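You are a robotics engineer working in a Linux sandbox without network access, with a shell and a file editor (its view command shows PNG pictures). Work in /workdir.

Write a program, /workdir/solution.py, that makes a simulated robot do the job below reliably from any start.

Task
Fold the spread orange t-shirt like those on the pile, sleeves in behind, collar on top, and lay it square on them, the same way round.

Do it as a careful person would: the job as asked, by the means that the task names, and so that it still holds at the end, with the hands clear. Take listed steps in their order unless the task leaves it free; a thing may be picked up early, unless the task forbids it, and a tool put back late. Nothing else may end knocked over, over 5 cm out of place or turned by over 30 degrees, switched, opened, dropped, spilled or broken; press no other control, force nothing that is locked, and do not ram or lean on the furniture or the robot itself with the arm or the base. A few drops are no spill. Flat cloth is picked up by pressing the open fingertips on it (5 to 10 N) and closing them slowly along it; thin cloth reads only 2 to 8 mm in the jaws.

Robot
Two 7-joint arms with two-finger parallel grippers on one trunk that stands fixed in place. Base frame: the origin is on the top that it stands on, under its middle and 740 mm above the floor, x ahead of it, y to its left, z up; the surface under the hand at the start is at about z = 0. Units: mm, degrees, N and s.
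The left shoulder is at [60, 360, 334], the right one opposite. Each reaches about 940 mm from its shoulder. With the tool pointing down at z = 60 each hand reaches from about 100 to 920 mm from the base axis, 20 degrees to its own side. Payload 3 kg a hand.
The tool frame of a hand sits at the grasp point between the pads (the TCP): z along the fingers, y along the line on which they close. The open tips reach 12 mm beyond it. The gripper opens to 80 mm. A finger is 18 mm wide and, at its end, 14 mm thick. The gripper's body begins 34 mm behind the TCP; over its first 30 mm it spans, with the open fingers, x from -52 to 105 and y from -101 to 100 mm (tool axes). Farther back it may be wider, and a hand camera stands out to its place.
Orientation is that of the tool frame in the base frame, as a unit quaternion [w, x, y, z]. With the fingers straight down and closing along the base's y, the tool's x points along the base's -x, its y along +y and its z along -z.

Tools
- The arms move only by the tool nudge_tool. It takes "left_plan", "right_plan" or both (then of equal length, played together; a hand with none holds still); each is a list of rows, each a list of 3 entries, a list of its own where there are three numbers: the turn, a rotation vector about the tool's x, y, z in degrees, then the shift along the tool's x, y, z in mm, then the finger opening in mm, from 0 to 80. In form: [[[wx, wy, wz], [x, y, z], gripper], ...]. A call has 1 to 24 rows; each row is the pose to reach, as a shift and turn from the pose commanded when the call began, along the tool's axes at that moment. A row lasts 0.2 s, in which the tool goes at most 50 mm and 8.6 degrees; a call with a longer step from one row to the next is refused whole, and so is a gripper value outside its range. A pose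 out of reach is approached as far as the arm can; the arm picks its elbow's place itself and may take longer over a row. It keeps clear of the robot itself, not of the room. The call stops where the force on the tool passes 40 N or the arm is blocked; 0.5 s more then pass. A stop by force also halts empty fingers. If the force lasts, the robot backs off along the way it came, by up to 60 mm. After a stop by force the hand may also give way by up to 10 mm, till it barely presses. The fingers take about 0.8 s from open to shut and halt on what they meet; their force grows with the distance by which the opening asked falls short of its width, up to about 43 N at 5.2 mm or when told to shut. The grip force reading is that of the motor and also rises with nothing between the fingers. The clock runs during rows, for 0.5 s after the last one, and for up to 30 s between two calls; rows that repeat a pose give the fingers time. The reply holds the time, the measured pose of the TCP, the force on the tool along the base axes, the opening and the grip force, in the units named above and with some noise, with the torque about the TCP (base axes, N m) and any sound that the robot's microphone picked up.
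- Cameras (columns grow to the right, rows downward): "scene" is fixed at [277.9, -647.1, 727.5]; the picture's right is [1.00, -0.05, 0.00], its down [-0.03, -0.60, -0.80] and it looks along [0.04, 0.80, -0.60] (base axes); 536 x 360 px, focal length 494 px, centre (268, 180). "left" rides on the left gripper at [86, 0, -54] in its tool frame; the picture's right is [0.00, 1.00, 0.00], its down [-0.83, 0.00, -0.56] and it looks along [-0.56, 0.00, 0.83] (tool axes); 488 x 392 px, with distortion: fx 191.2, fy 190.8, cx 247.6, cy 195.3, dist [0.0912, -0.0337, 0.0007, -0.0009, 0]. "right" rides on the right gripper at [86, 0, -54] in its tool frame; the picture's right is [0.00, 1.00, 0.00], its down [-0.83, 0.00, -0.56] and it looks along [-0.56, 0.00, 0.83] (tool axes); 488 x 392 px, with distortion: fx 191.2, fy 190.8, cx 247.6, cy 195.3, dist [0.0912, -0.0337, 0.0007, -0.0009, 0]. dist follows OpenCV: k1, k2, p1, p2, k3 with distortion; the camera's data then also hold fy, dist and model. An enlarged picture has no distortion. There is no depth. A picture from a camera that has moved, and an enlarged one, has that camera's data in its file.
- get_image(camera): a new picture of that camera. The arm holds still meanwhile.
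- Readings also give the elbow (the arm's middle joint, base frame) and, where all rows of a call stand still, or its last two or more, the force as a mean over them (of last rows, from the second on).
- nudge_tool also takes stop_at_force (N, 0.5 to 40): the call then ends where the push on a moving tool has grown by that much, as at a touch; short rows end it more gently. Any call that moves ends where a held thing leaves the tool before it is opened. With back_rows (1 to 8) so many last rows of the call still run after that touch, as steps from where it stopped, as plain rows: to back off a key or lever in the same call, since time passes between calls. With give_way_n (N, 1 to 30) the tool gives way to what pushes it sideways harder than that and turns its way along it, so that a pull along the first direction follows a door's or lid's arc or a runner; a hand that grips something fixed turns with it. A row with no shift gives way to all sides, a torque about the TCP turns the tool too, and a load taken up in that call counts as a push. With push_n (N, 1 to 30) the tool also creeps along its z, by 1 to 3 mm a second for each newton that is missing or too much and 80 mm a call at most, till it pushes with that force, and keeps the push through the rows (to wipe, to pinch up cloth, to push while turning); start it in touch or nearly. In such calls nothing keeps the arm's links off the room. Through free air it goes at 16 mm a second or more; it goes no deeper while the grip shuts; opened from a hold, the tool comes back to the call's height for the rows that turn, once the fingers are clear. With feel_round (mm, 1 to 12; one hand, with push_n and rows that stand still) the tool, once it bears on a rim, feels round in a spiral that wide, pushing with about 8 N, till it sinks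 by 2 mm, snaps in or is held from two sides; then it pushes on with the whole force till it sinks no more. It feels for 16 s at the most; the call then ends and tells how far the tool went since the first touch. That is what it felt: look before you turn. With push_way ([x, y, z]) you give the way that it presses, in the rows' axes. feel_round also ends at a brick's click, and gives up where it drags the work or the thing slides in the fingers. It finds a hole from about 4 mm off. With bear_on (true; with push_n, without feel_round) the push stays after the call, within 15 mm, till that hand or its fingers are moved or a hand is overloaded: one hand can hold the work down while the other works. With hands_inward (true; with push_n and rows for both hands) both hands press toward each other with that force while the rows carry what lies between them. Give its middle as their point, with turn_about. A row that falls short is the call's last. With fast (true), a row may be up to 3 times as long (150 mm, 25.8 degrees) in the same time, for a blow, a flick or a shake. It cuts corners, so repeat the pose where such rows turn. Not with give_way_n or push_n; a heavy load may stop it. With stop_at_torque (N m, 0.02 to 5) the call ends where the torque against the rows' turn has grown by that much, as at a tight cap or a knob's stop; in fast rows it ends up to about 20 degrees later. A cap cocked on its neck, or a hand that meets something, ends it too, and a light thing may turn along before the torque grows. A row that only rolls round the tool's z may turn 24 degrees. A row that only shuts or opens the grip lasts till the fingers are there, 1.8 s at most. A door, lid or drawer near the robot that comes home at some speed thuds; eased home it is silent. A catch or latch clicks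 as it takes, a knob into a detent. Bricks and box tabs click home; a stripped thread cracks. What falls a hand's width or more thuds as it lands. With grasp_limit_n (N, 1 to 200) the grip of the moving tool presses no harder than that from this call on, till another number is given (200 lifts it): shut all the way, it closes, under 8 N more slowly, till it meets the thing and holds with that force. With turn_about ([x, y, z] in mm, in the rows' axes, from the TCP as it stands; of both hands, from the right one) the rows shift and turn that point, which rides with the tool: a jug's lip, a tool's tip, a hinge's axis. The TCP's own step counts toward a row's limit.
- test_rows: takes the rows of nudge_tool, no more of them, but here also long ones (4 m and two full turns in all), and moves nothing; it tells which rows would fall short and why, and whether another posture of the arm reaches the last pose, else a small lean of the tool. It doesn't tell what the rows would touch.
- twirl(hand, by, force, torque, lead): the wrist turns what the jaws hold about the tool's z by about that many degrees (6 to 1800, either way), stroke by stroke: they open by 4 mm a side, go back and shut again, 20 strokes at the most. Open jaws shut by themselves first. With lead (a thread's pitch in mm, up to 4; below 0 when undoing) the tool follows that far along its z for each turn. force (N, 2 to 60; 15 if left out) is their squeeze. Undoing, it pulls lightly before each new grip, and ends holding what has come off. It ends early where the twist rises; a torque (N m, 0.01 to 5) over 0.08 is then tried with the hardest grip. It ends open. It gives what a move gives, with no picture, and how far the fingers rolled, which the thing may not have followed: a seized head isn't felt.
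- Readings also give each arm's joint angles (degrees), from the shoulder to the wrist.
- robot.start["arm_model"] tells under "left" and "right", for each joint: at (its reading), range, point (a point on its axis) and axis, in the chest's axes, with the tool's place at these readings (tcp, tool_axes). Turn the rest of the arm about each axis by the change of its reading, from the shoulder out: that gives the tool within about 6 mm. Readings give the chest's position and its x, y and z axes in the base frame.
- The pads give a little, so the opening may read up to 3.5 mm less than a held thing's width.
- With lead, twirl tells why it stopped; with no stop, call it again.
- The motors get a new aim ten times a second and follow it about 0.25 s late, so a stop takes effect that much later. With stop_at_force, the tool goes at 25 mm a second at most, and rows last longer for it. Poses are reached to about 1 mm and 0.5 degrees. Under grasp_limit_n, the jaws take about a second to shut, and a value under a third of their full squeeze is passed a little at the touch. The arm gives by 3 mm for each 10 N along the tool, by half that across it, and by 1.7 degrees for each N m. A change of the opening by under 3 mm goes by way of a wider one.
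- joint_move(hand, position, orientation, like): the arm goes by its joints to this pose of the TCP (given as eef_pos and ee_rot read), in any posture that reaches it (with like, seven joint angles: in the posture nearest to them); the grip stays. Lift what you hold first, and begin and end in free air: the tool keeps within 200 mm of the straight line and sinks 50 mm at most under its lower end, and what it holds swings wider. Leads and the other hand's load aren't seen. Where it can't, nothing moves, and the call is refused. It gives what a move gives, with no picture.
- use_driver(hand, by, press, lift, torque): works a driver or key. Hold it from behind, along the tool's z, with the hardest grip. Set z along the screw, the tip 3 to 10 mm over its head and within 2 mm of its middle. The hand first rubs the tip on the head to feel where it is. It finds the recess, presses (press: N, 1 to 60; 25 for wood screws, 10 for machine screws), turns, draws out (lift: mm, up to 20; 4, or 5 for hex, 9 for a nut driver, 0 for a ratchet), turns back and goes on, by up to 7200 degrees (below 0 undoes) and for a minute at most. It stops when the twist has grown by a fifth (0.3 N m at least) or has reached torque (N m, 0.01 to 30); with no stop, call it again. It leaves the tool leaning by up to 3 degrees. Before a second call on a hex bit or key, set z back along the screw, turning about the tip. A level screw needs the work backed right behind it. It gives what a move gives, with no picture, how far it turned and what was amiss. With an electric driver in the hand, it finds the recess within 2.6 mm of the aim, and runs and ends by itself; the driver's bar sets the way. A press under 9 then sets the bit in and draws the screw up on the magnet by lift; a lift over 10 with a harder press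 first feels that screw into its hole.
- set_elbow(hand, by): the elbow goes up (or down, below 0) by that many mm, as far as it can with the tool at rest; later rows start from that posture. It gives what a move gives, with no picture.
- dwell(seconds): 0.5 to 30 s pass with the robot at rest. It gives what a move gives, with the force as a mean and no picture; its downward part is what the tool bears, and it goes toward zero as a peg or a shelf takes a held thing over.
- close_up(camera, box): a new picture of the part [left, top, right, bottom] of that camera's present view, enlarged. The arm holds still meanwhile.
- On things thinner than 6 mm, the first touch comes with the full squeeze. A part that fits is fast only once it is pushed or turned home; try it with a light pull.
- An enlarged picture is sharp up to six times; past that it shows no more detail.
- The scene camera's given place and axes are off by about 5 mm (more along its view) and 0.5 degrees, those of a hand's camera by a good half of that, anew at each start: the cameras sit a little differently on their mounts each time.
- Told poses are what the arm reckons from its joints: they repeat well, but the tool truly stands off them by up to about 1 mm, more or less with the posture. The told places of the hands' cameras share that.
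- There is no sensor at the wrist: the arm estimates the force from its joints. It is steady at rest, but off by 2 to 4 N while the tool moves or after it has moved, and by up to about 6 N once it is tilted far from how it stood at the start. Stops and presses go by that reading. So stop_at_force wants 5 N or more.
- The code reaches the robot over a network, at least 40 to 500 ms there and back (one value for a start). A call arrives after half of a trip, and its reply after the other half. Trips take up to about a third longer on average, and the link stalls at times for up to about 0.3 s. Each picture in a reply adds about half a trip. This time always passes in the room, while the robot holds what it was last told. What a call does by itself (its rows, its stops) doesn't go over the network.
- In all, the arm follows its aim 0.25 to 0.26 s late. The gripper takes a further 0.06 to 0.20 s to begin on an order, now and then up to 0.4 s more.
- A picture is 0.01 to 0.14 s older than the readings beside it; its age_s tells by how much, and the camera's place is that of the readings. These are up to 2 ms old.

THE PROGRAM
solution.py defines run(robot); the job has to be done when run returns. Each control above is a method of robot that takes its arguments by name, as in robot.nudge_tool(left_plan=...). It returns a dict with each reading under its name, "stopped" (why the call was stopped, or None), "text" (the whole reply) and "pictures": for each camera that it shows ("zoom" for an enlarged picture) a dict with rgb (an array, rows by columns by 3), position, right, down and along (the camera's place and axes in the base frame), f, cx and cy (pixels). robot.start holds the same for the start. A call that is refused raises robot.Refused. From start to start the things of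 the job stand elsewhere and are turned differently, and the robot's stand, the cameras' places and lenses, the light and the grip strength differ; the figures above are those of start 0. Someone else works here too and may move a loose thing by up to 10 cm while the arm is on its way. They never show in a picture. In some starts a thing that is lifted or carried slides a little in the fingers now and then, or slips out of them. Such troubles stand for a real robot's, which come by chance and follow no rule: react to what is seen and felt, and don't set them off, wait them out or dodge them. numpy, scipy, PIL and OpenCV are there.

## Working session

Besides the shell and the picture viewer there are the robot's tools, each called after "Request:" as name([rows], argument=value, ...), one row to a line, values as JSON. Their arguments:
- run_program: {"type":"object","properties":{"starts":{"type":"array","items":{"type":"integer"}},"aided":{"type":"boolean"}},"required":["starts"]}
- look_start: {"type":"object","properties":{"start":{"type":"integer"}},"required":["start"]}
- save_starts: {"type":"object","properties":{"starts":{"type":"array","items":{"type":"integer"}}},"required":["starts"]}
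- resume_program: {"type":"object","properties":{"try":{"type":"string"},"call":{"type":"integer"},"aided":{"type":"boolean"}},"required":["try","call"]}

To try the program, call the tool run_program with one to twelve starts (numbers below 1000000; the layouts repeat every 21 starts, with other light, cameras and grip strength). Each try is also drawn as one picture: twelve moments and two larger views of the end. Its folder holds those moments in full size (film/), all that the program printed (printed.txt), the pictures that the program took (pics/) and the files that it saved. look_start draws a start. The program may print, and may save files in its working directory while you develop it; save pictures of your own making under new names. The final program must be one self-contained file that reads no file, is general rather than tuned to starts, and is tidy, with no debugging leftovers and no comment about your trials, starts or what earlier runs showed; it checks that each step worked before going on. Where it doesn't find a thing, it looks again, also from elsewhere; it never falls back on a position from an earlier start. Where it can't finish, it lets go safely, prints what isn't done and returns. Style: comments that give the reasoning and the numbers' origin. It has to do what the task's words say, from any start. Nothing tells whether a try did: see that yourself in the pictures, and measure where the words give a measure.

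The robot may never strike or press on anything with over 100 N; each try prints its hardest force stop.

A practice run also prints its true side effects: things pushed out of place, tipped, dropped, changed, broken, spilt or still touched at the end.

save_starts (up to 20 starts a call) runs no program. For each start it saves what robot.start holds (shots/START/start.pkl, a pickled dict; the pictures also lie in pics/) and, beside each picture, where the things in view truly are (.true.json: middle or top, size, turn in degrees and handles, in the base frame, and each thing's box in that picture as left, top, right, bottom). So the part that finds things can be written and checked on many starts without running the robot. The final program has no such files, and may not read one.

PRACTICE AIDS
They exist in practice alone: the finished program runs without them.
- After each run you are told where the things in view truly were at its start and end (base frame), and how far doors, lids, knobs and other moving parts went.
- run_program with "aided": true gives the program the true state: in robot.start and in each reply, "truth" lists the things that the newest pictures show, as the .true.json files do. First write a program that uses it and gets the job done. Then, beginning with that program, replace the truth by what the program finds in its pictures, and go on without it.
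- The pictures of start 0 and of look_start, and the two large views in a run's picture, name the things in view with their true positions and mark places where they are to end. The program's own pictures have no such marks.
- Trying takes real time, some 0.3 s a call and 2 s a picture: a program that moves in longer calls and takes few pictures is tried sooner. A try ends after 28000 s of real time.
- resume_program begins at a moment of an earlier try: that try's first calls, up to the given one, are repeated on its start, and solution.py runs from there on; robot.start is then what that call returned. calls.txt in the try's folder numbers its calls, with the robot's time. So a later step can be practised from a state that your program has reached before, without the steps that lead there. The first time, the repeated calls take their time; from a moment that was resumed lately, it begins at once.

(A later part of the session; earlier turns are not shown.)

Request:
run_program(starts=[210,211,212,213], aided=true)

```text
start 210: the program ran to its end; ended at 103 s after 52 calls; force stops 0; side effects: none; picture: runs/017_start210/film.png
truly, at the start (base frame, mm): spread orange t-shirt middle [355.0, -4.0, 2.0], its own corners (two of the hem, then the upper outer ends) [[80.0, 153.0, 2.0], [113.0, -210.0, 3.0], [507.0, -266.0, 3.0], [456.0, 281.0, 3.0]], the middle of its top edge [578.0, 17.0, 2.0], 100% lying open; folded orange t-shirt middle [437.0, 446.0, 31.0], turned 91.0 degrees
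truly, at the end (base frame, mm): spread orange t-shirt middle [355.0, -4.0, 2.0], its own corners (two of the hem, then the upper outer ends) [[80.0, 153.0, 2.0], [113.0, -210.0, 3.0], [507.0, -266.0, 3.0], [456.0, 281.0, 3.0]], the middle of its top edge [578.0, 17.0, 2.0], 100% lying open; folded orange t-shirt middle [437.0, 446.0, 31.0], turned 91.0 degrees; folded orange t-shirt middle [440.0, 442.0, 10.0], turned 89.0 degrees
18, 313] F2.3 w75.8 g0.1 J[26, 7, 11, 113, -2, 61, -65]
[34] rows=14  t=79.7 real=76  | [358, -18, 130] F-2.3 w75.8 g0.1 J[-42, -42, 109, 144, 56, 22, 22] | [481, -19, 130] F1.1 w75.8 g0.0 J[20, 26, 16, 113, 8, 61, -149]
[35] rows=3  t=81.0 real=77  | [360, -18, 30] F0.5 w75.8 g0.2 J[-64, -47, 134, 137, 73, 10, 10] | [480, -19, 30] F-0.1 w75.8 g0.0 J[21, 38, 15, 111, 5, 52, -149]
[36] rows=12  t=84.0 real=80  | [358, -18, 296] F-2.1 w75.8 g0.0 J[-19, -47, 73, 142, 40, 46, 26] | [480, -19, 295] F0.7 w75.8 g0.0 J[18, 13, 18, 106, 10, 82, -147]
[37] rows=20  t=89.5 real=85  | [320, 506, 292] F-1.1 w75.8 g0.0 J[-61, -36, 20, 156, 28, 78, -146] | [322, 385, 295] F0.8 w75.8 g0.2 J[61, 35, 10, 81, 4, 41, -24]
[38]   truth left [355.0, -4.0, 2.0] 8.0 [[80.0, 153.0, 2.0], [113.0, -210.0, 3.0], [507.0, -266.0, 3.0], [456.0, 281.0, 3.0]] [578.0, 17.0, 2.0]
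pile drift [ 10. -12.]
lean 39
[45] rows=20  t=95.7 real=92  | [528, 510, 61] F0.0 w75.8 g0.0 J[-52, 27, 29, 132, 13, 34, -126] | [528, 388, 60] F1.6 w75.8 g0.1 J[48, 83, 21, 37, 10, 33, -53]
[46]   truth scene [355.0, -4.0, 2.0] 8.0 [[80.0, 153.0, 2.0], [113.0, -210.0, 3.0], [507.0, -266.0, 3.0], [456.0, 281.0, 3.0]] [578.0, 17.0, 2.0]
[47] rows=1  t=97.0 real=94  | [528, 510, 61] F0.2 w49.8 g0.1 J[-52, 27, 29, 132, 13, 34, -126] | [528, 388, 60] F1.5 w49.8 g0.0 J[48, 83, 21, 37, 10, 33, -53]
[48] rows=2  t=98.1 real=96  | [535, 509, 132] F-0.3 w49.8 g0.0 J[-54, 17, 31, 132, 16, 44, -126] | [536, 387, 132] F0.9 w49.8 g0.1 J[46, 72, 21, 47, 10, 32, -51]
[49] rows=16  t=102.2 real=100  | [503, 446, 342] F-1.7 w79.7 g0.0 J[-49, -8, 38, 122, 1, 82, -12] | [483, -261, 279] F1.6 w79.7 g0.1 J[41, -18, -27, 144, -10, 52, 20]
[50]   truth left [355.0, -4.0, 2.0] 8.0 [[80.0, 153.0, 2.0], [113.0, -210.0, 3.0], [507.0, -266.0, 3.0], [456.0, 281.0, 3.0]] [578.0, 17.0, 2.0]
final a 9.086813434763078 231.00865745993718 l -97.85035702023877 99.97652775767729 yaw -179.35984996184226 [180. 180. 183. 186. 187. 188. 189. 190. 191. 192. 193. 194. 194. 194.
 194. 194. 195. 195. 195. 196. 195. 195. 195. 196. 196.] logo (np.float64(74.07935122352983), np.float64(7.492779501089857)) pile's (np.float64(69.5954938871463), np.float64(8.185762702570953))
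[51]   truth left [355.0, -4.0, 2.0] 8.0 [[80.0, 153.0, 2.0], [113.0, -210.0, 3.0], [507.0, -266.0, 3.0], [456.0, 281.0, 3.0]] [578.0, 17.0, 2.0]
[52]   truth scene [355.0, -4.0, 2.0] 8.0 [[80.0, 153.0, 2.0], [113.0, -210.0, 3.0], [507.0, -266.0, 3.0], [456.0, 281.0, 3.0]] [578.0, 17.0, 2.0]

start 211: the program ran to its end; ended at 112 s after 53 calls; force stops 0; side effects: none; picture: runs/017_start211/film.png
truly, at the start (base frame, mm): spread orange t-shirt middle [309.0, -90.0, 2.0], its own corners (two of the hem, then the upper outer ends) [[81.0, 130.0, 2.0], [24.0, -230.0, 3.0], [391.0, -381.0, 3.0], [477.0, 161.0, 3.0]], the middle of its top edge [530.0, -125.0, 2.0], 100% lying open; folded orange t-shirt middle [437.0, 446.0, 31.0], turned 91.0 degrees; folded orange t-shirt middle [440.0, 442.0, 10.0], turned 89.0 degrees
truly, at the end (base frame, mm): spread orange t-shirt middle [309.0, -90.0, 2.0], its own corners (two of the hem, then the upper outer ends) [[81.0, 130.0, 2.0], [24.0, -230.0, 3.0], [391.0, -381.0, 3.0], [477.0, 161.0, 3.0]], the middle of its top edge [530.0, -125.0, 2.0], 100% lying open; folded orange t-shirt middle [437.0, 446.0, 31.0], turned 91.0 degrees; folded orange t-shirt middle [440.0, 442.0, 10.0], turned 89.0 degrees
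w75.9 g0.0 J[6, 8, 32, 113, -6, 61, -62]
[35] rows=14  t=87.0 real=84  | [366, -19, 129] F-0.4 w75.6 g0.0 J[-42, -48, 109, 143, 63, 24, 18] | [474, -18, 130] F0.1 w75.9 g0.0 J[0, 31, 38, 114, -5, 60, -140]
[36] rows=3  t=88.8 real=86  | [366, -17, 30] F0.4 w75.6 g0.0 J[-64, -48, 135, 136, 75, 9, 9] | [474, -19, 30] F-1.6 w75.9 g0.0 J[4, 43, 32, 112, -11, 51, -138]
[37] rows=12  t=91.9 real=88  | [365, -18, 308] F0.8 w75.6 g0.1 J[-20, -49, 73, 141, 40, 46, 26] | [474, -19, 307] F-0.5 w75.9 g0.0 J[-7, 15, 45, 106, 4, 82, -143]
[38] rows=20  t=96.6 real=91  | [321, 501, 305] F1.4 w75.6 g0.1 J[-42, -35, 2, 155, 20, 77, -138] | [324, 391, 306] F-0.5 w75.9 g0.0 J[51, 38, 25, 78, -9, 44, -16]
[39]   truth left [309.0, -90.0, 2.0] 9.0 [[81.0, 130.0, 2.0], [24.0, -230.0, 3.0], [391.0, -381.0, 3.0], [477.0, 161.0, 3.0]] [530.0, -125.0, 2.0]
pile drift [ 4. -6.]
lean 39
[46] rows=20  t=103.3 real=101  | [527, 501, 74] F1.1 w75.6 g0.1 J[-31, 22, 9, 131, 30, 40, -138] | [527, 392, 75] F-0.6 w75.9 g0.0 J[44, 83, 32, 39, -6, 32, -46]
[47]   truth scene [309.0, -90.0, 2.0] 9.0 [[81.0, 130.0, 2.0], [24.0, -230.0, 3.0], [391.0, -381.0, 3.0], [477.0, 161.0, 3.0]] [530.0, -125.0, 2.0]
[48] rows=1  t=105.0 real=104  | [527, 501, 74] F1.3 w49.5 g0.0 J[-31, 22, 9, 132, 30, 40, -138] | [528, 393, 74] F-0.4 w49.8 g0.1 J[44, 84, 32, 38, -6, 32, -46]
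[49] rows=2  t=106.3 real=105  | [533, 502, 144] F-0.7 w49.5 g0.2 J[-31, 14, 8, 131, 27, 49, -133] | [533, 391, 143] F-1.6 w49.8 g0.1 J[40, 74, 33, 47, -6, 33, -44]
[50] rows=16  t=110.5 real=111  | [503, 447, 342] F-0.5 w79.5 g0.1 J[-27, -6, 16, 122, -1, 82, -11] | [478, -259, 281] F-1.8 w79.8 g0.0 J[20, -17, -6, 145, -2, 51, 16]
[51]   truth left [309.0, -90.0, 2.0] 9.0 [[81.0, 130.0, 2.0], [24.0, -230.0, 3.0], [391.0, -381.0, 3.0], [477.0, 161.0, 3.0]] [530.0, -125.0, 2.0]
final a 10.000000035772837 226.99999999105682 l -97.49999939854278 96.50000046730915 yaw -179.99999999998428 [176. 177. 179. 181. 183. 184. 184. 186. 187. 187. 189. 190. 190. 190.
 190. 190. 191. 192. 192. 191. 192. 191. 191. 192. 191.] logo (np.float64(72.76063584612605), np.float64(5.9406564406205025)) pile's (np.float64(68.46196680156415), np.float64(7.497748090041564))
[52]   truth left [309.0, -90.0, 2.0] 9.0 [[81.0, 130.0, 2.0], [24.0, -230.0, 3.0], [391.0, -381.0, 3.0], [477.0, 161.0, 3.0]] [530.0, -125.0, 2.0]
[53]   truth scene [309.0, -90.0, 2.0] 9.0 [[81.0, 130.0, 2.0], [24.0, -230.0, 3.0], [391.0, -381.0, 3.0], [477.0, 161.0, 3.0]] [530.0, -125.0, 2.0]

start 212: the program ran to its end; ended at 102 s after 49 calls; force stops 0; side effects: none; picture: runs/017_start212/film.png
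truly, at the start (base frame, mm): spread orange t-shirt middle [322.0, -18.0, 2.0], its own corners (two of the hem, then the upper outer ends) [[46.0, 138.0, 2.0], [81.0, -225.0, 3.0], [475.0, -279.0, 3.0], [421.0, 267.0, 3.0]], the middle of its top edge [545.0, 4.0, 2.0], 100% lying open; folded orange t-shirt middle [437.0, 446.0, 31.0], turned 91.0 degrees; folded orange t-shirt middle [440.0, 442.0, 10.0], turned 89.0 degrees
truly, at the end (base frame, mm): spread orange t-shirt middle [322.0, -18.0, 2.0], its own corners (two of the hem, then the upper outer ends) [[46.0, 138.0, 2.0], [81.0, -225.0, 3.0], [475.0, -279.0, 3.0], [421.0, 267.0, 3.0]], the middle of its top edge [545.0, 4.0, 2.0], 100% lying open; folded orange t-shirt middle [437.0, 446.0, 31.0], turned 91.0 degrees; folded orange t-shirt middle [440.0, 442.0, 10.0], turned 89.0 degrees
| [527, -17, 313] F0.8 w75.9 g0.0 J[19, 7, 19, 113, -4, 61, -64]
[34] rows=14  t=80.1 real=79  | [353, -19, 130] F-1.1 w75.6 g0.0 J[-40, -48, 105, 142, 64, 33, 15] | [487, -19, 130] F0.3 w75.9 g0.0 J[15, 28, 21, 112, 5, 62, -147]
[35] rows=3  t=81.3 real=80  | [354, -18, 30] F-0.5 w75.6 g0.1 J[-58, -51, 127, 136, 78, 22, 7] | [488, -18, 30] F0.6 w75.9 g0.0 J[17, 40, 19, 110, 1, 52, -147]
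[36] rows=13  t=84.5 real=83  | [351, -18, 318] F-1.1 w75.6 g0.1 J[-20, -50, 70, 139, 41, 56, 24] | [486, -20, 318] F-1.1 w75.9 g0.0 J[11, 13, 25, 103, 8, 84, -146]
[37] rows=20  t=89.1 real=87  | [326, 516, 315] F0.1 w75.6 g0.2 J[-10, -41, -27, 155, -2, 72, -118] | [327, 380, 317] F0.0 w75.9 g0.0 J[56, 34, 17, 80, -1, 44, -21]
[38]   truth left [322.0, -18.0, 2.0] 8.0 [[46.0, 138.0, 2.0], [81.0, -225.0, 3.0], [475.0, -279.0, 3.0], [421.0, 267.0, 3.0]] [545.0, 4.0, 2.0]
pile drift [-2.  2.]
lean 30
[42] rows=19  t=94.2 real=93  | [524, 517, 84] F-0.3 w75.6 g0.0 J[5, 22, -26, 132, 40, 42, -143] | [524, 381, 85] F1.0 w75.9 g0.0 J[49, 78, 18, 40, 2, 40, -43]
[43]   truth scene [322.0, -18.0, 2.0] 8.0 [[46.0, 138.0, 2.0], [81.0, -225.0, 3.0], [475.0, -279.0, 3.0], [421.0, 267.0, 3.0]] [545.0, 4.0, 2.0]
[44] rows=1  t=95.5 real=96  | [524, 517, 84] F-0.3 w49.6 g0.1 J[5, 22, -26, 132, 40, 42, -143] | [525, 380, 85] F0.4 w50.1 g0.1 J[49, 78, 18, 40, 2, 40, -43]
[45] rows=2  t=96.5 real=97  | [530, 516, 154] F-0.1 w49.6 g0.0 J[7, 12, -29, 132, 30, 47, -135] | [530, 380, 154] F0.6 w50.1 g0.1 J[47, 70, 18, 43, 2, 44, -41]
[46] rows=15  t=101.0 real=101  | [503, 447, 342] F-0.5 w79.5 g0.1 J[11, -6, -20, 122, -5, 82, -7] | [481, -260, 279] F-1.9 w80.1 g0.1 J[30, -17, -17, 144, -6, 52, 18]
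[47]   truth left [322.0, -18.0, 2.0] 8.0 [[46.0, 138.0, 2.0], [81.0, -225.0, 3.0], [475.0, -279.0, 3.0], [421.0, 267.0, 3.0]] [545.0, 4.0, 2.0]
final a 10.999999982282434 221.99999998228242 l -93.00000024796707 94.99999943311606 yaw -179.99999999999957 [170. 172. 174. 176. 177. 178. 179. 180. 181. 183. 183. 184. 184. 185.
 185. 185. 186. 186. 186. 187. 186. 186. 187. 186. 186.] logo (np.float64(71.95558453873343), np.float64(7.158811814054874)) pile's (np.float64(66.94202763968516), np.float64(7.705119919546228))
[48]   truth left [322.0, -18.0, 2.0] 8.0 [[46.0, 138.0, 2.0], [81.0, -225.0, 3.0], [475.0, -279.0, 3.0], [421.0, 267.0, 3.0]] [545.0, 4.0, 2.0]
[49]   truth scene [322.0, -18.0, 2.0] 8.0 [[46.0, 138.0, 2.0], [81.0, -225.0, 3.0], [475.0, -279.0, 3.0], [421.0, 267.0, 3.0]] [545.0, 4.0, 2.0]

start 213: the program ran to its end; ended at 107 s after 50 calls; force stops 0; side effects: none; picture: runs/017_start213/film.png
truly, at the start (base frame, mm): spread orange t-shirt middle [376.0, -28.0, 2.0], its own corners (two of the hem, then the upper outer ends) [[99.0, 126.0, 2.0], [137.0, -237.0, 3.0], [531.0, -288.0, 3.0], [473.0, 258.0, 3.0]], the middle of its top edge [599.0, -5.0, 2.0], 100% lying open; folded orange t-shirt middle [437.0, 446.0, 31.0], turned 91.0 degrees; folded orange t-shirt middle [440.0, 442.0, 10.0], turned 89.0 degrees
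truly, at the end (base frame, mm): spread orange t-shirt middle [376.0, -28.0, 2.0], its own corners (two of the hem, then the upper outer ends) [[99.0, 126.0, 2.0], [137.0, -237.0, 3.0], [531.0, -288.0, 3.0], [473.0, 258.0, 3.0]], the middle of its top edge [599.0, -5.0, 2.0], 100% lying open; folded orange t-shirt middle [437.0, 446.0, 31.0], turned 91.0 degrees; folded orange t-shirt middle [440.0, 442.0, 10.0], turned 89.0 degrees
26, -17, 313] F1.0 w76.0 g0.0 J[22, 7, 16, 113, -3, 61, -64]
[34] rows=14  t=82.9 real=82  | [359, -18, 130] F0.9 w76.0 g0.1 J[-42, -45, 106, 142, 61, 30, 16] | [480, -18, 130] F0.1 w76.0 g0.1 J[16, 27, 20, 113, 6, 61, -148]
[35] rows=3  t=84.3 real=83  | [360, -19, 30] F2.0 w76.0 g0.1 J[-59, -51, 128, 136, 77, 22, 7] | [480, -19, 31] F1.4 w76.0 g0.0 J[18, 39, 18, 111, 2, 52, -147]
[36] rows=13  t=87.7 real=87  | [358, -17, 314] F-0.5 w76.0 g0.0 J[-21, -48, 71, 138, 41, 54, 23] | [481, -19, 314] F-0.5 w76.0 g0.1 J[13, 13, 23, 104, 9, 84, -146]
[37] rows=20  t=92.5 real=92  | [327, 508, 314] F2.4 w76.0 g0.1 J[-10, -41, -25, 155, -1, 71, -118] | [328, 386, 315] F0.7 w76.0 g0.0 J[58, 35, 15, 79, 0, 44, -21]
[38]   truth left [376.0, -28.0, 2.0] 7.0 [[99.0, 126.0, 2.0], [137.0, -237.0, 3.0], [531.0, -288.0, 3.0], [473.0, 258.0, 3.0]] [599.0, -5.0, 2.0]
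pile drift [0. 0.]
lean 33
[43] rows=19  t=98.4 real=100  | [525, 510, 80] F2.9 w76.0 g0.1 J[2, 22, -22, 132, 39, 40, -141] | [525, 387, 81] F-0.3 w76.0 g0.1 J[49, 81, 19, 36, 4, 39, -45]
[44]   truth scene [376.0, -28.0, 2.0] 7.0 [[99.0, 126.0, 2.0], [137.0, -237.0, 3.0], [531.0, -288.0, 3.0], [473.0, 258.0, 3.0]] [599.0, -5.0, 2.0]
[45] rows=1  t=100.0 real=103  | [525, 510, 80] F2.4 w50.0 g0.1 J[2, 22, -22, 133, 39, 40, -142] | [525, 387, 81] F-0.3 w50.0 g0.1 J[49, 81, 19, 36, 4, 39, -45]
[46] rows=2  t=101.4 real=105  | [530, 508, 151] F0.9 w50.0 g0.0 J[4, 12, -25, 133, 30, 46, -134] | [531, 385, 151] F-1.2 w50.0 g0.1 J[47, 71, 19, 44, 4, 40, -43]
[47] rows=16  t=105.8 real=111  | [505, 447, 342] F-0.6 w80.0 g0.1 J[8, -6, -17, 121, -4, 83, -7] | [482, -261, 278] F1.8 w80.0 g0.1 J[33, -17, -19, 144, -6, 51, 18]
[48]   truth left [376.0, -28.0, 2.0] 7.0 [[99.0, 126.0, 2.0], [137.0, -237.0, 3.0], [531.0, -288.0, 3.0], [473.0, 258.0, 3.0]] [599.0, -5.0, 2.0]
final a 10.0001951811832 221.9999348203738 l -93.99933806916556 95.9994907114516 yaw -179.5144541700075 [171. 172. 175. 177. 179. 179. 180. 181. 182. 183. 184. 185. 185. 186.
 186. 186. 186. 187. 187. 186. 187. 186. 186. 187. 187.] logo (np.float64(70.65292681218072), np.float64(6.196939704647216)) pile's (np.float64(66.40930325168763), np.float64(6.6889452501953075))
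[49]   truth left [376.0, -28.0, 2.0] 7.0 [[99.0, 126.0, 2.0], [137.0, -237.0, 3.0], [531.0, -288.0, 3.0], [473.0, 258.0, 3.0]] [599.0, -5.0, 2.0]
[50]   truth scene [376.0, -28.0, 2.0] 7.0 [[99.0, 126.0, 2.0], [137.0, -237.0, 3.0], [531.0, -288.0, 3.0], [473.0, 258.0, 3.0]] [599.0, -5.0, 2.0]
```

```bash
cd /workdir; ls; ls dev; wc -l dev/main.py; cat dev/main.py
```

```text
dev
pics
runs
shots
solution.py
start0
dry.py
e1.py
e2.py
e3.py
e4.py
e5.py
e6.py
e7.py
e8.py
e9.py
geo.py
hook.py
lay.py
lib0.py
m.png
m2.png
main.py
mont.py
scenes0.png
scenes1.png
t1.py
var.py
vis0.py
537 dev/main.py
"""Folds the spread t-shirt like those on the pile and lays it square on them.

The shirt lies face up and has to end face up, so every fold goes underneath: two
hands pinch up the fold line, lift it till the part beyond it hangs free, and lay it
down so that this part is trapped below. The steps, each checked by a hand camera:

  1. measure the shirt and the pile;
  2. draw the shirt to where both hands can reach its fold lines;
  3. fold one side under, then the other, leaving a strip as wide as the pile;
  4. turn the strip on the table (the arms would cross in a half turn in the air);
  5. pick it up across its middle, so that it hangs halved, and lay it on the pile.

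Units are mm, degrees and N. On a garment, "a" runs toward the collar and "l" to the
left of that. A hand's pose is (x, y, z, yaw, tilt); a station is the two hands' poses.
"""

from dataclasses import dataclass

import cv2
import numpy as np
from scipy.spatial.transform import Rotation
from scipy.stats import theilslopes

HANDS = ("left", "right")
TRIES = 3

# --- The gripper ---
OPEN = 80
PRESS = 7            # the middle of the 5 to 10 N that pick up cloth
TOUCH_Z = 20         # the tips reach 12 mm past the TCP; this leaves 8 for cloth and air
HOVER_Z = 110        # clear of raised folds, with the cloth in view of the hand cameras
EMPTY = 1.0          # cloth reads 2 mm or more in the jaws

# --- The cameras ---
LOOK_TILT = 18       # turns the part of the picture that is free of fingers straight down
FREE_ROWS = 0.62     # the share of a hand camera's picture that lies above its fingers
ORANGE = 0.125       # (R - G) / (R + G + B): half way between the cloth and a grey top
CLOTH_Z = 4          # the edge of cloth that lies on the table
GRID_X = np.arange(-100, 760, dtype=np.float32)     # the top and a margin, at 1 mm
GRID_Y = np.arange(-520, 760, dtype=np.float32)
GRID_ORIGIN = np.array([GRID_X[0], GRID_Y[0]], float)

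# --- Places that suit the arms ---
# The near hand's camera (105 mm out) must pass the robot's post while the hand holds
# the hem, and each hand must keep off the other arm's foot.
HEM_X, HEM_Y = 132, (-35, -15)
TURN_AT = np.array([420.0, -10.0])     # the middle of the turned strip
OVER_TABLE = (340, -30)                # a camera here sees all that both arms reach
OVER_LEFT = (440, 440)                 # and here the left arm's own side
# Out of the other camera's view. A hand that comes within 330 mm of its own shoulder
# makes the elbow swing round, so the left one goes to the hem by way of a gate.
PARKED = {"left": (460, 280, 280, 0, 0), "right": (480, -260, 280, 0, 0)}
GATE = (330, 60, 190, 0, 0)


class Trouble(Exception):
    """A step did not work out."""


# ------------------------------------------------------------------------- geometry

def heading(yaw):
    return np.array([np.cos(np.radians(yaw)), np.sin(np.radians(yaw))])


def bearing(vector):
    return np.degrees(np.arctan2(vector[1], vector[0]))


def near(angle, reference):
    """The same direction, told within half a turn of the reference."""
    return (angle - reference + 180) % 360 + reference - 180


def orientation(yaw, tilt):
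    """Fingers down; tilt points them toward the side on which the camera sits."""
    return Rotation.from_euler("ZY", [yaw, 180 + tilt], degrees=True)


@dataclass
class Frame:
    """Axes a and l, flat on the table."""
    origin: np.ndarray
    yaw: float

    def at(self, a, l=0):
        return self.origin + a * heading(self.yaw) + l * heading(self.yaw + 90)

    def local(self, points):
        points = np.asarray(points) - self.origin
        return points @ heading(self.yaw), points @ heading(self.yaw + 90)

    def toward(self, other, share):
        return Frame(self.origin + share * (other.origin - self.origin),
                     self.yaw + share * (other.yaw - self.yaw))


# --------------------------------------------------------------------------- vision

def camera_axes(picture):
    return np.array([picture[axis] for axis in ("right", "down", "along")])


def top_view(picture, z):
    """How orange the plane at height z looks, and where the picture shows it."""
    def component(axis):
        axis = np.asarray(picture[axis], np.float32)
        x, y, height = np.asarray(picture["position"], np.float32)
        return ((GRID_X - x) * axis[0])[:, None] + (GRID_Y - y) * axis[1] + (z - height) * axis[2]

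    depth = np.maximum(component("along"), 1)
    x, y = component("right") / depth, component("down") / depth
    r2 = np.minimum(x * x + y * y, 3)     # the lens model folds back outside the picture
    k1, k2, p1, p2, k3 = picture["dist"]
    radial = 1 + r2 * (k1 + r2 * (k2 + r2 * k3))
    u = picture["f"] * (x * radial + 2 * p1 * x * y + p2 * (r2 + 2 * x * x)) + picture["cx"] - 0.5
    v = picture["fy"] * (y * radial + 2 * p2 * x * y + p1 * (r2 + 2 * y * y)) + picture["cy"] - 0.5
    rgb = picture["rgb"].astype(np.float32)
    seen = (r2 < 3) & (u > 0) & (u < rgb.shape[1] - 1) & (v > 0) & (v < FREE_ROWS * rgb.shape[0])
    rgb = cv2.remap(rgb, u.astype(np.float32), v.astype(np.float32), cv2.INTER_LINEAR)
    score = (rgb[..., 0] - rgb[..., 1]) / (rgb.sum(axis=2) + 20)    # 20 keeps dark grain out
    return cv2.GaussianBlur(score, (0, 0), 1) * seen, seen


def filled(outline):
    mask = np.zeros((len(GRID_X), len(GRID_Y)), np.uint8)
    cv2.fillPoly(mask, [np.round(outline - GRID_ORIGIN)[:, ::-1].astype(np.int32)], 1)
    return mask


@dataclass
class Garment:
    """An orange patch as seen from above."""
    outline: np.ndarray
    area: float
    middle: np.ndarray
    logo: np.ndarray      # the middle of the white print on its chest; None if none shows
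    whole: bool           # nothing of it is cut off by the picture's edge


def nearest(picture, z, spot):
    """The orange patch of a garment's size that lies nearest to a spot, or None."""
    score, seen = top_view(picture, z)
    rim = cv2.erode(seen.astype(np.uint8), np.ones((5, 5)), borderValue=0) == 0
    found = []
    for contour in cv2.findContours((score > ORANGE).astype(np.uint8), cv2.RETR_EXTERNAL,
                                    cv2.CHAIN_APPROX_NONE)[0]:
        area = cv2.contourArea(contour)
        if area < 150 ** 2:
            continue
        cells = contour[:, 0, ::-1]
        outline = cells + GRID_ORIGIN
        inside = filled(outline)
        white = np.argwhere((cv2.erode(inside, np.ones((15, 15))) > 0) & (score < ORANGE))
        found.append(Garment(outline, area, np.argwhere(inside).mean(axis=0) + GRID_ORIGIN,
                             white.mean(axis=0) + GRID_ORIGIN if len(white) > 500 else None,
                             not rim[cells[:, 0], cells[:, 1]].any()))
    found = [garment for garment in found if np.linalg.norm(garment.middle - spot) < 300]
    return min(found, key=lambda garment: np.linalg.norm(garment.middle - spot), default=None)


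class Shape:
    """A garment's outline in its own axes, with a = 0 at the end opposite the collar.

    The a axis follows its middle line (along=0.5), its right edge (0) or its left (1).
    """

    def __init__(self, garment, yaw, along=0.5):
        self.outline, self.logo = garment.outline, garment.logo
        self.frame = Frame(garment.middle, yaw)
        for _ in range(4):
            self._take_edges()
            slope, offset = theilslopes(self.right + along * self.widths, self.stations,
                                        method="joint")[:2]
            self.frame = Frame(self.frame.at(0, offset),
                               self.frame.yaw + np.degrees(np.arctan(slope)))
        self._take_edges()

    def _take_edges(self):
        a, _ = self.frame.local(self.outline)
        self.frame = Frame(self.frame.at(a.min()), self.frame.yaw)
        self.a, self.l = self.frame.local(self.outline)
        self.length = self.a.max()
        # The corners are round, and the shoulders slope over the last 40 mm.
        self.stations = np.linspace(25, self.length - 45, 25)
        cuts = [self.l[abs(self.a - a) < 1.5] for a in self.stations]
        self.right = np.array([cut.min() for cut in cuts])
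        self.left = np.array([cut.max() for cut in cuts])
        self.widths = self.left - self.right
        self.width = np.median(self.widths)

    def ends(self, l):
        """Where a line along the garment enters and leaves it."""
        cut = self.a[abs(self.l - l) < 1.5]
        return cut.min(), cut.max()


def drift(picture, outline, z, region=True):
    """How far a garment has shifted from its outline, judged by the part in view."""
    score, seen = top_view(picture, z)
    votes = np.where(score > ORANGE, 1, -1) * (seen & region)
    reach = 120    # things are moved by 100 mm at the most
    votes = np.pad(votes[::2, ::2].astype(np.float32), reach // 2)
    fit = cv2.matchTemplate(votes, filled(outline)[::2, ::2].astype(np.float32), cv2.TM_CCORR)
    shifts = np.moveaxis(np.indices(fit.shape), 0, -1) * 2 - reach
    # Where the view cannot tell shifts apart, the shortest one wins.
    fit -= 3 * np.linalg.norm(shifts, axis=2)
    return shifts[np.unravel_index(fit.argmax(), fit.shape)].astype(float)


# ----------------------------------------------------------------------------- arms

class Arms:
    """Both arms, moved together along straight lines between stations."""

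    def __init__(self, robot):
        self.robot = robot
        self.now = robot.start
        self.opening = OPEN

    def _measured(self, hand):
        w, x, y, z = self.now[hand + "_ee_rot"]
        return np.array(self.now[hand + "_eef_pos"], float), Rotation.from_quat([x, y, z, w])

    def station(self):
        poses = []
        # The left wrist has most of its travel clockwise, the right one anticlockwise.
        for hand, mid_travel in zip(HANDS, (-45, 90)):
            position, rotation = self._measured(hand)
            yaw, tilt, _ = (rotation * orientation(0, 0).inv()).as_euler("ZYX", degrees=True)
            poses.append([*position, near(yaw, mid_travel), tilt])
        return np.array(poses)

    def widths(self):
        return np.array([self.now[hand + "_width"] for hand in HANDS])

    def _plan(self, hand, poses):
        position, rotation = self._measured(hand)
        back = rotation.inv()
        return [[(back * orientation(*pose[3:])).as_rotvec(degrees=True).tolist(),
                 back.apply(pose[:3] - position).tolist(), self.opening] for pose in poses]

    def _call(self, plans, **options):
        self.now = self.robot.nudge_tool(left_plan=plans[0], right_plan=plans[1], **options)
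        if self.now["stopped"]:
            raise Trouble(f"a move was stopped: {self.now['stopped']}")

    def move(self, *stations, step=44, opening=None, **options):
        """Goes through the stations by at most step mm and 8 degrees a row."""
        if opening is not None:
            self.opening = opening
        rows, last = [], self.station()
        for station in stations:
            change = np.asarray(station, float) - last
            count = int(np.ceil(max(np.linalg.norm(change[:, :3], axis=1).max() / step,
                                    np.linalg.norm(change[:, 3:], axis=1).max() / 7.6, 0.1)))
            rows += [last + change * (i + 1) / count for i in range(count)]
            last = rows[-1]
        for part in np.array_split(np.array(rows), -(-len(rows) // 24)):
            self._call([self._plan(hand, part[:, i]) for i, hand in enumerate(HANDS)], **options)
            miss = np.linalg.norm((self.station() - part[-1])[:, :3], axis=1).max()
            if miss > 8 or abs((self.station() - part[-1])[:, 3:]).max() > 4:
                raise Trouble(f"a hand fell {miss:.0f} mm short")
            if self.opening == 0 and self.widths().min() < EMPTY:
                raise Trouble("the cloth slipped from a hand")

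    def reaches(self, hand, *poses):
        plan = self._plan(hand, np.array(poses))
        return "every row is in reach" in self.robot.test_rows(**{hand + "_plan": plan})["text"]

    def stay(self, opening, rows=1, **options):
        self.opening = opening
        self._call([[[[0, 0, 0], [0, 0, 0], opening]] * rows] * 2, **options)

    def rise(self, by):
        self.move(self.station() + (0, 0, by, 0, 0))

    def press(self):
        """Creeps down till both hands bear on the cloth."""
        for _ in range(TRIES):
            self.stay(self.opening, rows=3, push_n=PRESS)
            if min(self.now[hand + "_contact_force"][2] for hand in HANDS) > PRESS / 2:
                return
        raise Trouble("the fingers do not bear on the cloth")

    def pinch(self, least):
        """Picks up a ridge of cloth in each hand; it must read least mm in the jaws."""
        bite = self.opening
        self.press()
        self.stay(0, push_n=PRESS)
        if self.widths().min() < least:
            widths = self.widths()
            self.stay(bite, push_n=PRESS)    # opening under pressure spreads the ridge again
            raise Trouble(f"the pinch holds too little cloth: {widths} mm")


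# -------------------------------------------------------------------------- the job

def looking(spot, height, yaw=0):
    """The hand's pose that puts its camera (at 86, 0, -54 on the tool) over a spot."""
    camera = orientation(yaw, LOOK_TILT).apply([86, 0, -54])
    return (*(np.array([*spot, height]) - camera), yaw, LOOK_TILT)


def across(frame, a, z, leans, gap):
    """Both hands on a line across the garment, gap apart, with their cameras outward.

    The wrists are wider than the gap, so the hands lean away from each other.
    """
    return np.array([(*frame.at(a, -gap / 2), z, frame.yaw + 90, -leans[0]),
                     (*frame.at(a, gap / 2), z, frame.yaw + 270, -leans[1])])


class Job:
    TABLE_VIEW, PILE_VIEW = 580, 420      # camera heights; each sees 0.54 of it to all sides

    GAP, LEANS, SHIFT, EXTRA = 152, (13, 23), 9, 0
    TRIM_A, TRIM_B = (8, 2), (12, 1)

    def __init__(self, robot):
        self.robot = robot
        self.arms = Arms(robot)
        self.offset = {hand: np.zeros(3) for hand in HANDS}    # corrections of the cameras
        self.left_to_do = "the shirt is not folded"

    # --- Looking ---

    def picture(self, hand):
        picture = dict(self.robot.get_image(camera=hand)["pictures"][hand])
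        picture["position"] = picture["position"] + self.offset[hand] @ camera_axes(picture)
        return picture

    def look(self, hand, spot, height, z, yaw=0, other=None):
        """Finds the garment nearest to a spot, looking from elsewhere if need be."""
        spot = np.array(spot, float)
        for aside in ((0, 0), (0, 0), (60, -100), (-40, 100)):
            poses = [looking(spot + aside, height, yaw) if name == hand else other or PARKED[name]
                     for name in HANDS]
            self.arms.move(poses, opening=OPEN)
            picture = self.picture(hand)
            garment = nearest(picture, z, spot)
            if garment and garment.whole and garment.logo is not None:
                return garment, picture
            if garment:
                spot = np.clip(garment.middle, (280, spot[1] - 150), (480, spot[1] + 150))
            height = min(height + 60, 640)
        raise Trouble("a garment is not to be seen whole, with its print on top")

    def see_shirt(self, spot):
        return self.look("right", spot, self.TABLE_VIEW, CLOTH_Z)[0]

    def check_unmoved(self, shape):
        """With the hands above the cloth: does it still lie where it was measured?"""
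        if np.linalg.norm(drift(self.picture("left"), shape.outline, CLOTH_Z)) > 15:
            raise Trouble("the shirt has been moved")

    def survey(self):
        """Corrects both cameras, measures the pile and returns the spread shirt.

        A camera's error turns with the hand. So two views from one place, half a turn
        apart, miss a print by the same amount to opposite sides.
        """
        shirt, from_right = self.look("right", OVER_TABLE, self.TABLE_VIEW + 30, CLOTH_Z,
                                      other=looking(OVER_LEFT, self.PILE_VIEW, 90))
        pile, from_left = self.look("left", OVER_LEFT, self.PILE_VIEW, 30, yaw=90,
                                    other=tuple(self.arms.station()[1]))
        self.arms.move([looking(picture["position"][:2], picture["position"][2], yaw)
                        for picture, yaw in ((from_left, -90), (from_right, 180))])
        for hand, picture, garment, z in (("left", from_left, pile, 30),
                                          ("right", from_right, shirt, CLOTH_Z)):
            turned = nearest(self.picture(hand), z, garment.middle)
            if not turned or turned.logo is None:
                raise Trouble("a print is hidden")
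            error = (garment.logo - turned.logo) / 2
            if np.linalg.norm(error) > 15:     # three times what a camera is off by
                raise Trouble("something has been moved")
            self.offset[hand] -= camera_axes(picture)[:, :2] @ error
            picture["position"] = picture["position"] - (*error, 0)
            print(f"{hand} camera off by {error.round(1)}")

        # The pile's height is where the two cameras' rays to its print meet.
        def gap(z):
            above, aside = (nearest(picture, z, pile.middle) for picture in (from_left, from_right))
            return above.logo - aside.logo
        low, high = gap(20), gap(60)
        self.top = 20 + 40 * (low @ (low - high)) / ((low - high) @ (low - high))
        self.measure_pile(nearest(from_left, self.top - 10, pile.middle))
        return nearest(from_right, CLOTH_Z, shirt.middle)

    def measure_pile(self, garment):
        # On a halved shirt the print lies nearer to the fold than to the collar.
        self.pile = Shape(garment, near(bearing(garment.middle - garment.logo), -180))
        print(f"pile: {self.pile.length:.0f} x {self.pile.width:.0f} mm, {self.top:.0f} high, "
              f"middle {self.pile.frame.at(self.pile.length / 2).round(1)}, yaw {self.pile.frame.yaw:.1f}")

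    # --- Steps ---

    def draw_into_place(self, garment):
        """Drags the shirt by its shoulders; pulled cloth stays flat."""
        for _ in range(TRIES):
            shirt = Shape(garment, bearing(garment.logo - garment.middle))
            hem = shirt.frame.origin
            print(f"shirt: {shirt.length:.0f} long, hem {hem.round(1)}, yaw {shirt.frame.yaw:.1f}")
            goal = Frame(np.array([HEM_X, np.clip(hem[1], *HEM_Y)]), 0)
            if np.linalg.norm(goal.origin - hem) < 12 and abs(shirt.frame.yaw) < 3:
                return shirt
            a = shirt.length - 57 if hem[0] < HEM_X + 12 else 45
            l = 0.74 * shirt.widths[0] / 2

            def hands(frame, z):
                return [(*frame.at(a, side * l), height, frame.yaw, 0)
                        for side, height in zip((1, -1), np.broadcast_to(z, 2))]

            self.arms.move(hands(shirt.frame, HOVER_Z), opening=30)
            self.check_unmoved(shirt)
            self.arms.move(hands(shirt.frame, TOUCH_Z - 2))
            self.arms.press()
            self.arms.move(hands(goal, self.arms.station()[:, 2]), step=12, push_n=5)
            self.arms.rise(60)
            garment = self.see_shirt((380, -30))
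        raise Trouble("the shirt does not follow the fingers")

    def fold_under(self, shape, lines, side, flap, drag):
        """Folds under what lies beyond a line (l at the hem and at the shoulder)."""
        ends = shape.ends(lines[0])[0] + 15, shape.ends(lines[1])[1] - 16

        def hands(inward, z, taut=1.5):
            # The near hand is tilted a little, or its wrist would be at its limit.
            return [(*shape.frame.at(a + out * taut, l - side * inward), z, shape.frame.yaw, tilt)
                    for a, l, out, tilt in zip(ends, lines, (-1, 1), (5, 0))]

        over = hands(0, HOVER_Z, 0)
        self.arms.move([GATE, (560, -60, 300, 0, 0)], over, opening=36)
        self.check_unmoved(shape)
        self.arms.move(hands(0, TOUCH_Z - 2, 0))
        self.arms.pinch(least=EMPTY)
        self.arms.move(hands(15, 50), hands(flap - 12, flap + 18), step=25)
        if drag:
            way = [hands(flap - 49, flap - 9), hands(-5, 32), hands(-18, 24)]
        else:
            way = [hands(flap - 44, flap - 11), hands(5, 36), hands(-3, 28)]
        self.arms.move(*way, step=18)
        self.arms.stay(30)
        self.arms.rise(55)

    def fold_sides(self, shirt):
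        half = self.pile.width / 2
        reach = np.ptp(shirt.l) / 2
        lines = np.array(self.TRIM_A) - half
        self.fold_under(shirt, lines, -1, reach + lines[1], drag=True)
        shape = Shape(self.see_shirt((380, -10)), shirt.frame.yaw, along=0)
        print("A", shape.frame, shape.right.round(), shape.left.round(), shape.frame.local(shape.logo))
        lines = 2 * half - np.array(self.TRIM_B)
        self.fold_under(shape, lines, 1, shape.l.max() - lines[1], drag=False)
        strip = Shape(self.see_shirt((380, -30)), shape.frame.yaw)
        print("B", strip.frame, strip.length, strip.widths.round(), strip.frame.local(strip.logo))
        return strip

    def turn_strip(self, strip):
        """Turns the strip a quarter turn under the pressed, wide open fingers."""
        start = Frame(strip.frame.at(strip.length / 2), strip.frame.yaw)
        goal = Frame(TURN_AT, -90)
        arm = strip.length / 2 - 70

        def hands(frame, z, bulge=0):
            z = np.broadcast_to(z, 2)
            return [(*frame.at(-arm) - (bulge, 0), z[0], frame.yaw, 0),
                    (*frame.at(arm) - (bulge, 0), z[1], frame.yaw + 180, 0)]

        self.arms.move([GATE, (560, -30, 300, 90, 0)], hands(start, HOVER_Z), opening=OPEN)
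        self.check_unmoved(strip)
        self.arms.move(hands(start, TOUCH_Z + 1))
        self.arms.press()
        z = self.arms.station()[:, 2]
        self.arms.move(*[hands(start.toward(goal, share), z, 25 * np.sin(np.pi * share))
                         for share in np.linspace(0, 1, 21)[1:]], push_n=6)
        self.arms.rise(70)
        strip = Shape(self.see_shirt(TURN_AT), goal.yaw)
        print("T", strip.frame, strip.length, strip.widths.round(), strip.frame.local(strip.logo))
        return strip

    def pick_up(self, strip):
        leans, gap = self.LEANS, self.GAP
        fold = Frame(strip.frame.at(strip.length / 2 + self.SHIFT), strip.frame.yaw)
        over = across(fold, 0, 130, leans, gap)
        self.arms.move([PARKED["left"], (*fold.at(0, 110), 300, 110, 0)],
                       [(*fold.at(-110, -110), 170, 0, -leans[0]), over[1]], over, opening=76)
        self.check_unmoved(strip)
        self.arms.move(across(fold, 0, TOUCH_Z + 2, leans, gap))
        self.arms.pinch(least=5.5)
        gap = np.linalg.norm(np.subtract(*self.arms.station()[:, :2])) + 2
        height = self.top + strip.length / 2 + 24
        first, leans = leans, np.add(leans, self.EXTRA)
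        self.arms.move(across(fold, 0, 60, first, gap), across(fold, 0, height, leans, gap), step=25)
        return fold, leans, gap, height

    def lay_on_pile(self, fold, leans, gap, height):
        pile = self.pile
        start = Frame(pile.frame.at(pile.length - 5), pile.frame.yaw)
        self.arms.move(*[across(fold.toward(start, share), 0, height, leans, gap)
                         for share in np.linspace(0, 1, 21)[1:]])
        a, _ = start.local(np.stack(np.meshgrid(GRID_X, GRID_Y, indexing="ij"), axis=-1))
        print("pile drift", drift(self.picture("left"), pile.outline, self.top - 10, a < -110))
        end = (30, self.top + 38)
        for lean in range(leans[1], 60, 3):
            if self.arms.reaches("right", across(pile.frame, end[0] - 8, end[1], (0, lean), gap)[1]):
                break
        print("lean", lean)
        last = (leans[0], lean)
        self.arms.move(across(pile.frame, pile.length - 20, height - 40, leans, gap),
                       across(pile.frame, end[0] + 15, end[1] + 11, last, gap),
                       across(pile.frame, *end, last, gap), step=18)
        self.robot.get_image(camera="scene")
        self.arms.stay(50)
        self.arms.move(across(pile.frame, end[0] - 6, end[1] + 70, last, gap))

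    def inspect(self):
        spot = self.pile.frame.at(self.pile.length / 2)
        garment, _ = self.look("left", spot, self.PILE_VIEW, self.top + 26)
        a, l = self.pile.frame.local(garment.outline)
        shape = Shape(garment, self.pile.frame.yaw)
        print("final a", a.min(), a.max(), "l", l.min(), l.max(), "yaw", shape.frame.yaw, shape.widths.round(),
              "logo", self.pile.frame.local(garment.logo), "pile's", self.pile.frame.local(self.pile.logo))

    def run(self):
        shirt = self.draw_into_place(self.survey())
        strip = self.turn_strip(self.fold_sides(shirt))
        self.lay_on_pile(*self.pick_up(strip))
        self.inspect()


def run(robot):
    job = Job(robot)
    try:
        job.run()
    except (Trouble, robot.Refused) as trouble:
        print("Not done:", trouble)
```

```bash
cd /workdir; cat dev/hook.py dev/dry.py dev/var.py dev/mont.py; ls tries 2>/dev/null | tail -30
```

```text
# ---- development only ----
import time as _time
class Spy:
    def __init__(s, robot): s.r = robot; s.start = robot.start; s.Refused = robot.Refused; s.n = 0; s.t0 = _time.time()
    def __getattr__(s, name):
        f = getattr(s.r, name)
        def g(**k):
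            l = f(**k); s.n += 1
            if name == 'nudge_tool':
                print(f"[{s.n}] rows={len(k.get('left_plan') or k.get('right_plan'))} {'P' if 'push_n' in k else ''} t={l['t']} real={_time.time()-s.t0:.0f} {l['stopped'] or ''}",
                      *[f"| {np.round(l[h+'_eef_pos']).astype(int).tolist()} F{l[h+'_contact_force'][2]} w{l[h+'_width']} g{l[h+'_grasp_force']} J{np.round(l[h+'_joint angles']).astype(int).tolist()}" for h in HANDS],
                      *[x for x in l['text'].split('\n') if 'reach' in x or 'sound' in x or 'heard' in x], flush=True)
            elif name in ('get_image', 'close_up'):
                for t in l.get('truth', []):
                    if 'own_corners' in t: print(f'[{s.n}]   truth', k['camera'], *[t[q] for q in ('centre', 'top_z', 'own_corners', 'neck')])
            return l
        return g
_run = run
def run(robot):
    spy = Spy(robot)
    if 'dev_run' in globals(): dev_run(spy)
    else: _run(spy)
    spy.close_up(camera='left', box=[150, 10, 350, 240]); spy.get_image(camera='scene')
def poly(P,fr):
    P=np.array([fr.at(*p) for p in P]); m=filled(P)
    k=cv2.findContours(m,cv2.RETR_EXTERNAL,cv2.CHAIN_APPROX_NONE)[0][0][:,0,::-1]+GRID_ORIGIN
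    return Garment(k,1e5,np.argwhere(m).mean(0)+GRID_ORIGIN,fr.at(324,1),True)
def dev_run(robot):
    job=Job(robot); A=job.arms
    side=[(0,180),(297,180),(283,222),(378,272),(458,153),(495,58)]; fold=[(0,104),(478,104),(495,58)]
    mir=lambda P:[(a,-l) for a,l in P[::-1]]
    seq=[poly(side+mir(side),Frame(np.array([132.,-35]),0)),poly(side+mir(fold),Frame(np.array([132.,-66]),0)),poly(fold+mir(fold),Frame(np.array([132.,-50]),0)),poly(fold+mir(fold),Frame(np.array([420.,238]),-90))]
    def see(spot):
        A.move([PARKED['left'],looking(spot,580)],opening=80); return seq.pop(0)
    job.see_shirt=see; job.check_unmoved=lambda s:None; A.press=lambda:None; A.pinch=lambda least:None
    mv=A.move
    def move(*st,**k):
        k.pop('push_n',None); st=[np.array(x,float) for x in st]
        for x in st: x[:,2]=np.maximum(x[:,2],30)
        mv(*st,**k)
    A.move=move
    try: job.run()
    except Trouble as t: print('TROUBLE',t)
HEMS=[(96.5,-28.5),(52.5,-50),(63.5,-43.5),(118,-55.5),(60,-70),(109.5,-52),(51.5,-47),(106.5,-24),(47.5,-20.5),(43.5,-38.5),(84,-25),(35.5,-25),(95.5,-19.5),(71,-44.5),(48.5,-26),(44.5,-69),(117.5,-38.5),(81,-45),(102,-31.5),(62.5,-19),(52,-44.5)]
_run2=run
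def run(robot):
    T=[t for t in robot.start['truth'] if 'own_corners' in t][0]; c=np.array(T['own_corners'])[:2,:2].mean(0)
    lay=int(np.argmin(np.linalg.norm(np.array(HEMS)-c,axis=1)))
    print('VARIANT',lay,VARS.get(lay))
    for k,v in VARS.get(lay,{}).items(): setattr(Job,k,v)
    _run2(robot)
import sys,cv2,numpy as np
def mont(files,out,cols=3,w=536):
    ims=[]
    for f in files:
        im=cv2.imread(f) if isinstance(f,str) else f
        im=cv2.resize(im,(w,int(im.shape[0]*w/im.shape[1])),interpolation=cv2.INTER_AREA if im.shape[1]>w else cv2.INTER_CUBIC)
        if isinstance(f,str): cv2.putText(im,f.split('/')[-1][:-4],(4,16),0,.55,(0,255,0),2)
        ims.append(im)
    h=max(i.shape[0] for i in ims)
    ims=[np.pad(i,((0,h-i.shape[0]),(0,0),(0,0))) for i in ims]
    while len(ims)%cols: ims.append(np.zeros_like(ims[0]))
    cv2.imwrite(out,np.vstack([np.hstack(ims[i:i+cols]) for i in range(0,len(ims),cols)]))
if __name__=='__main__':
    mont(sys.argv[4:],sys.argv[1],int(sys.argv[2]),int(sys.argv[3]))
```

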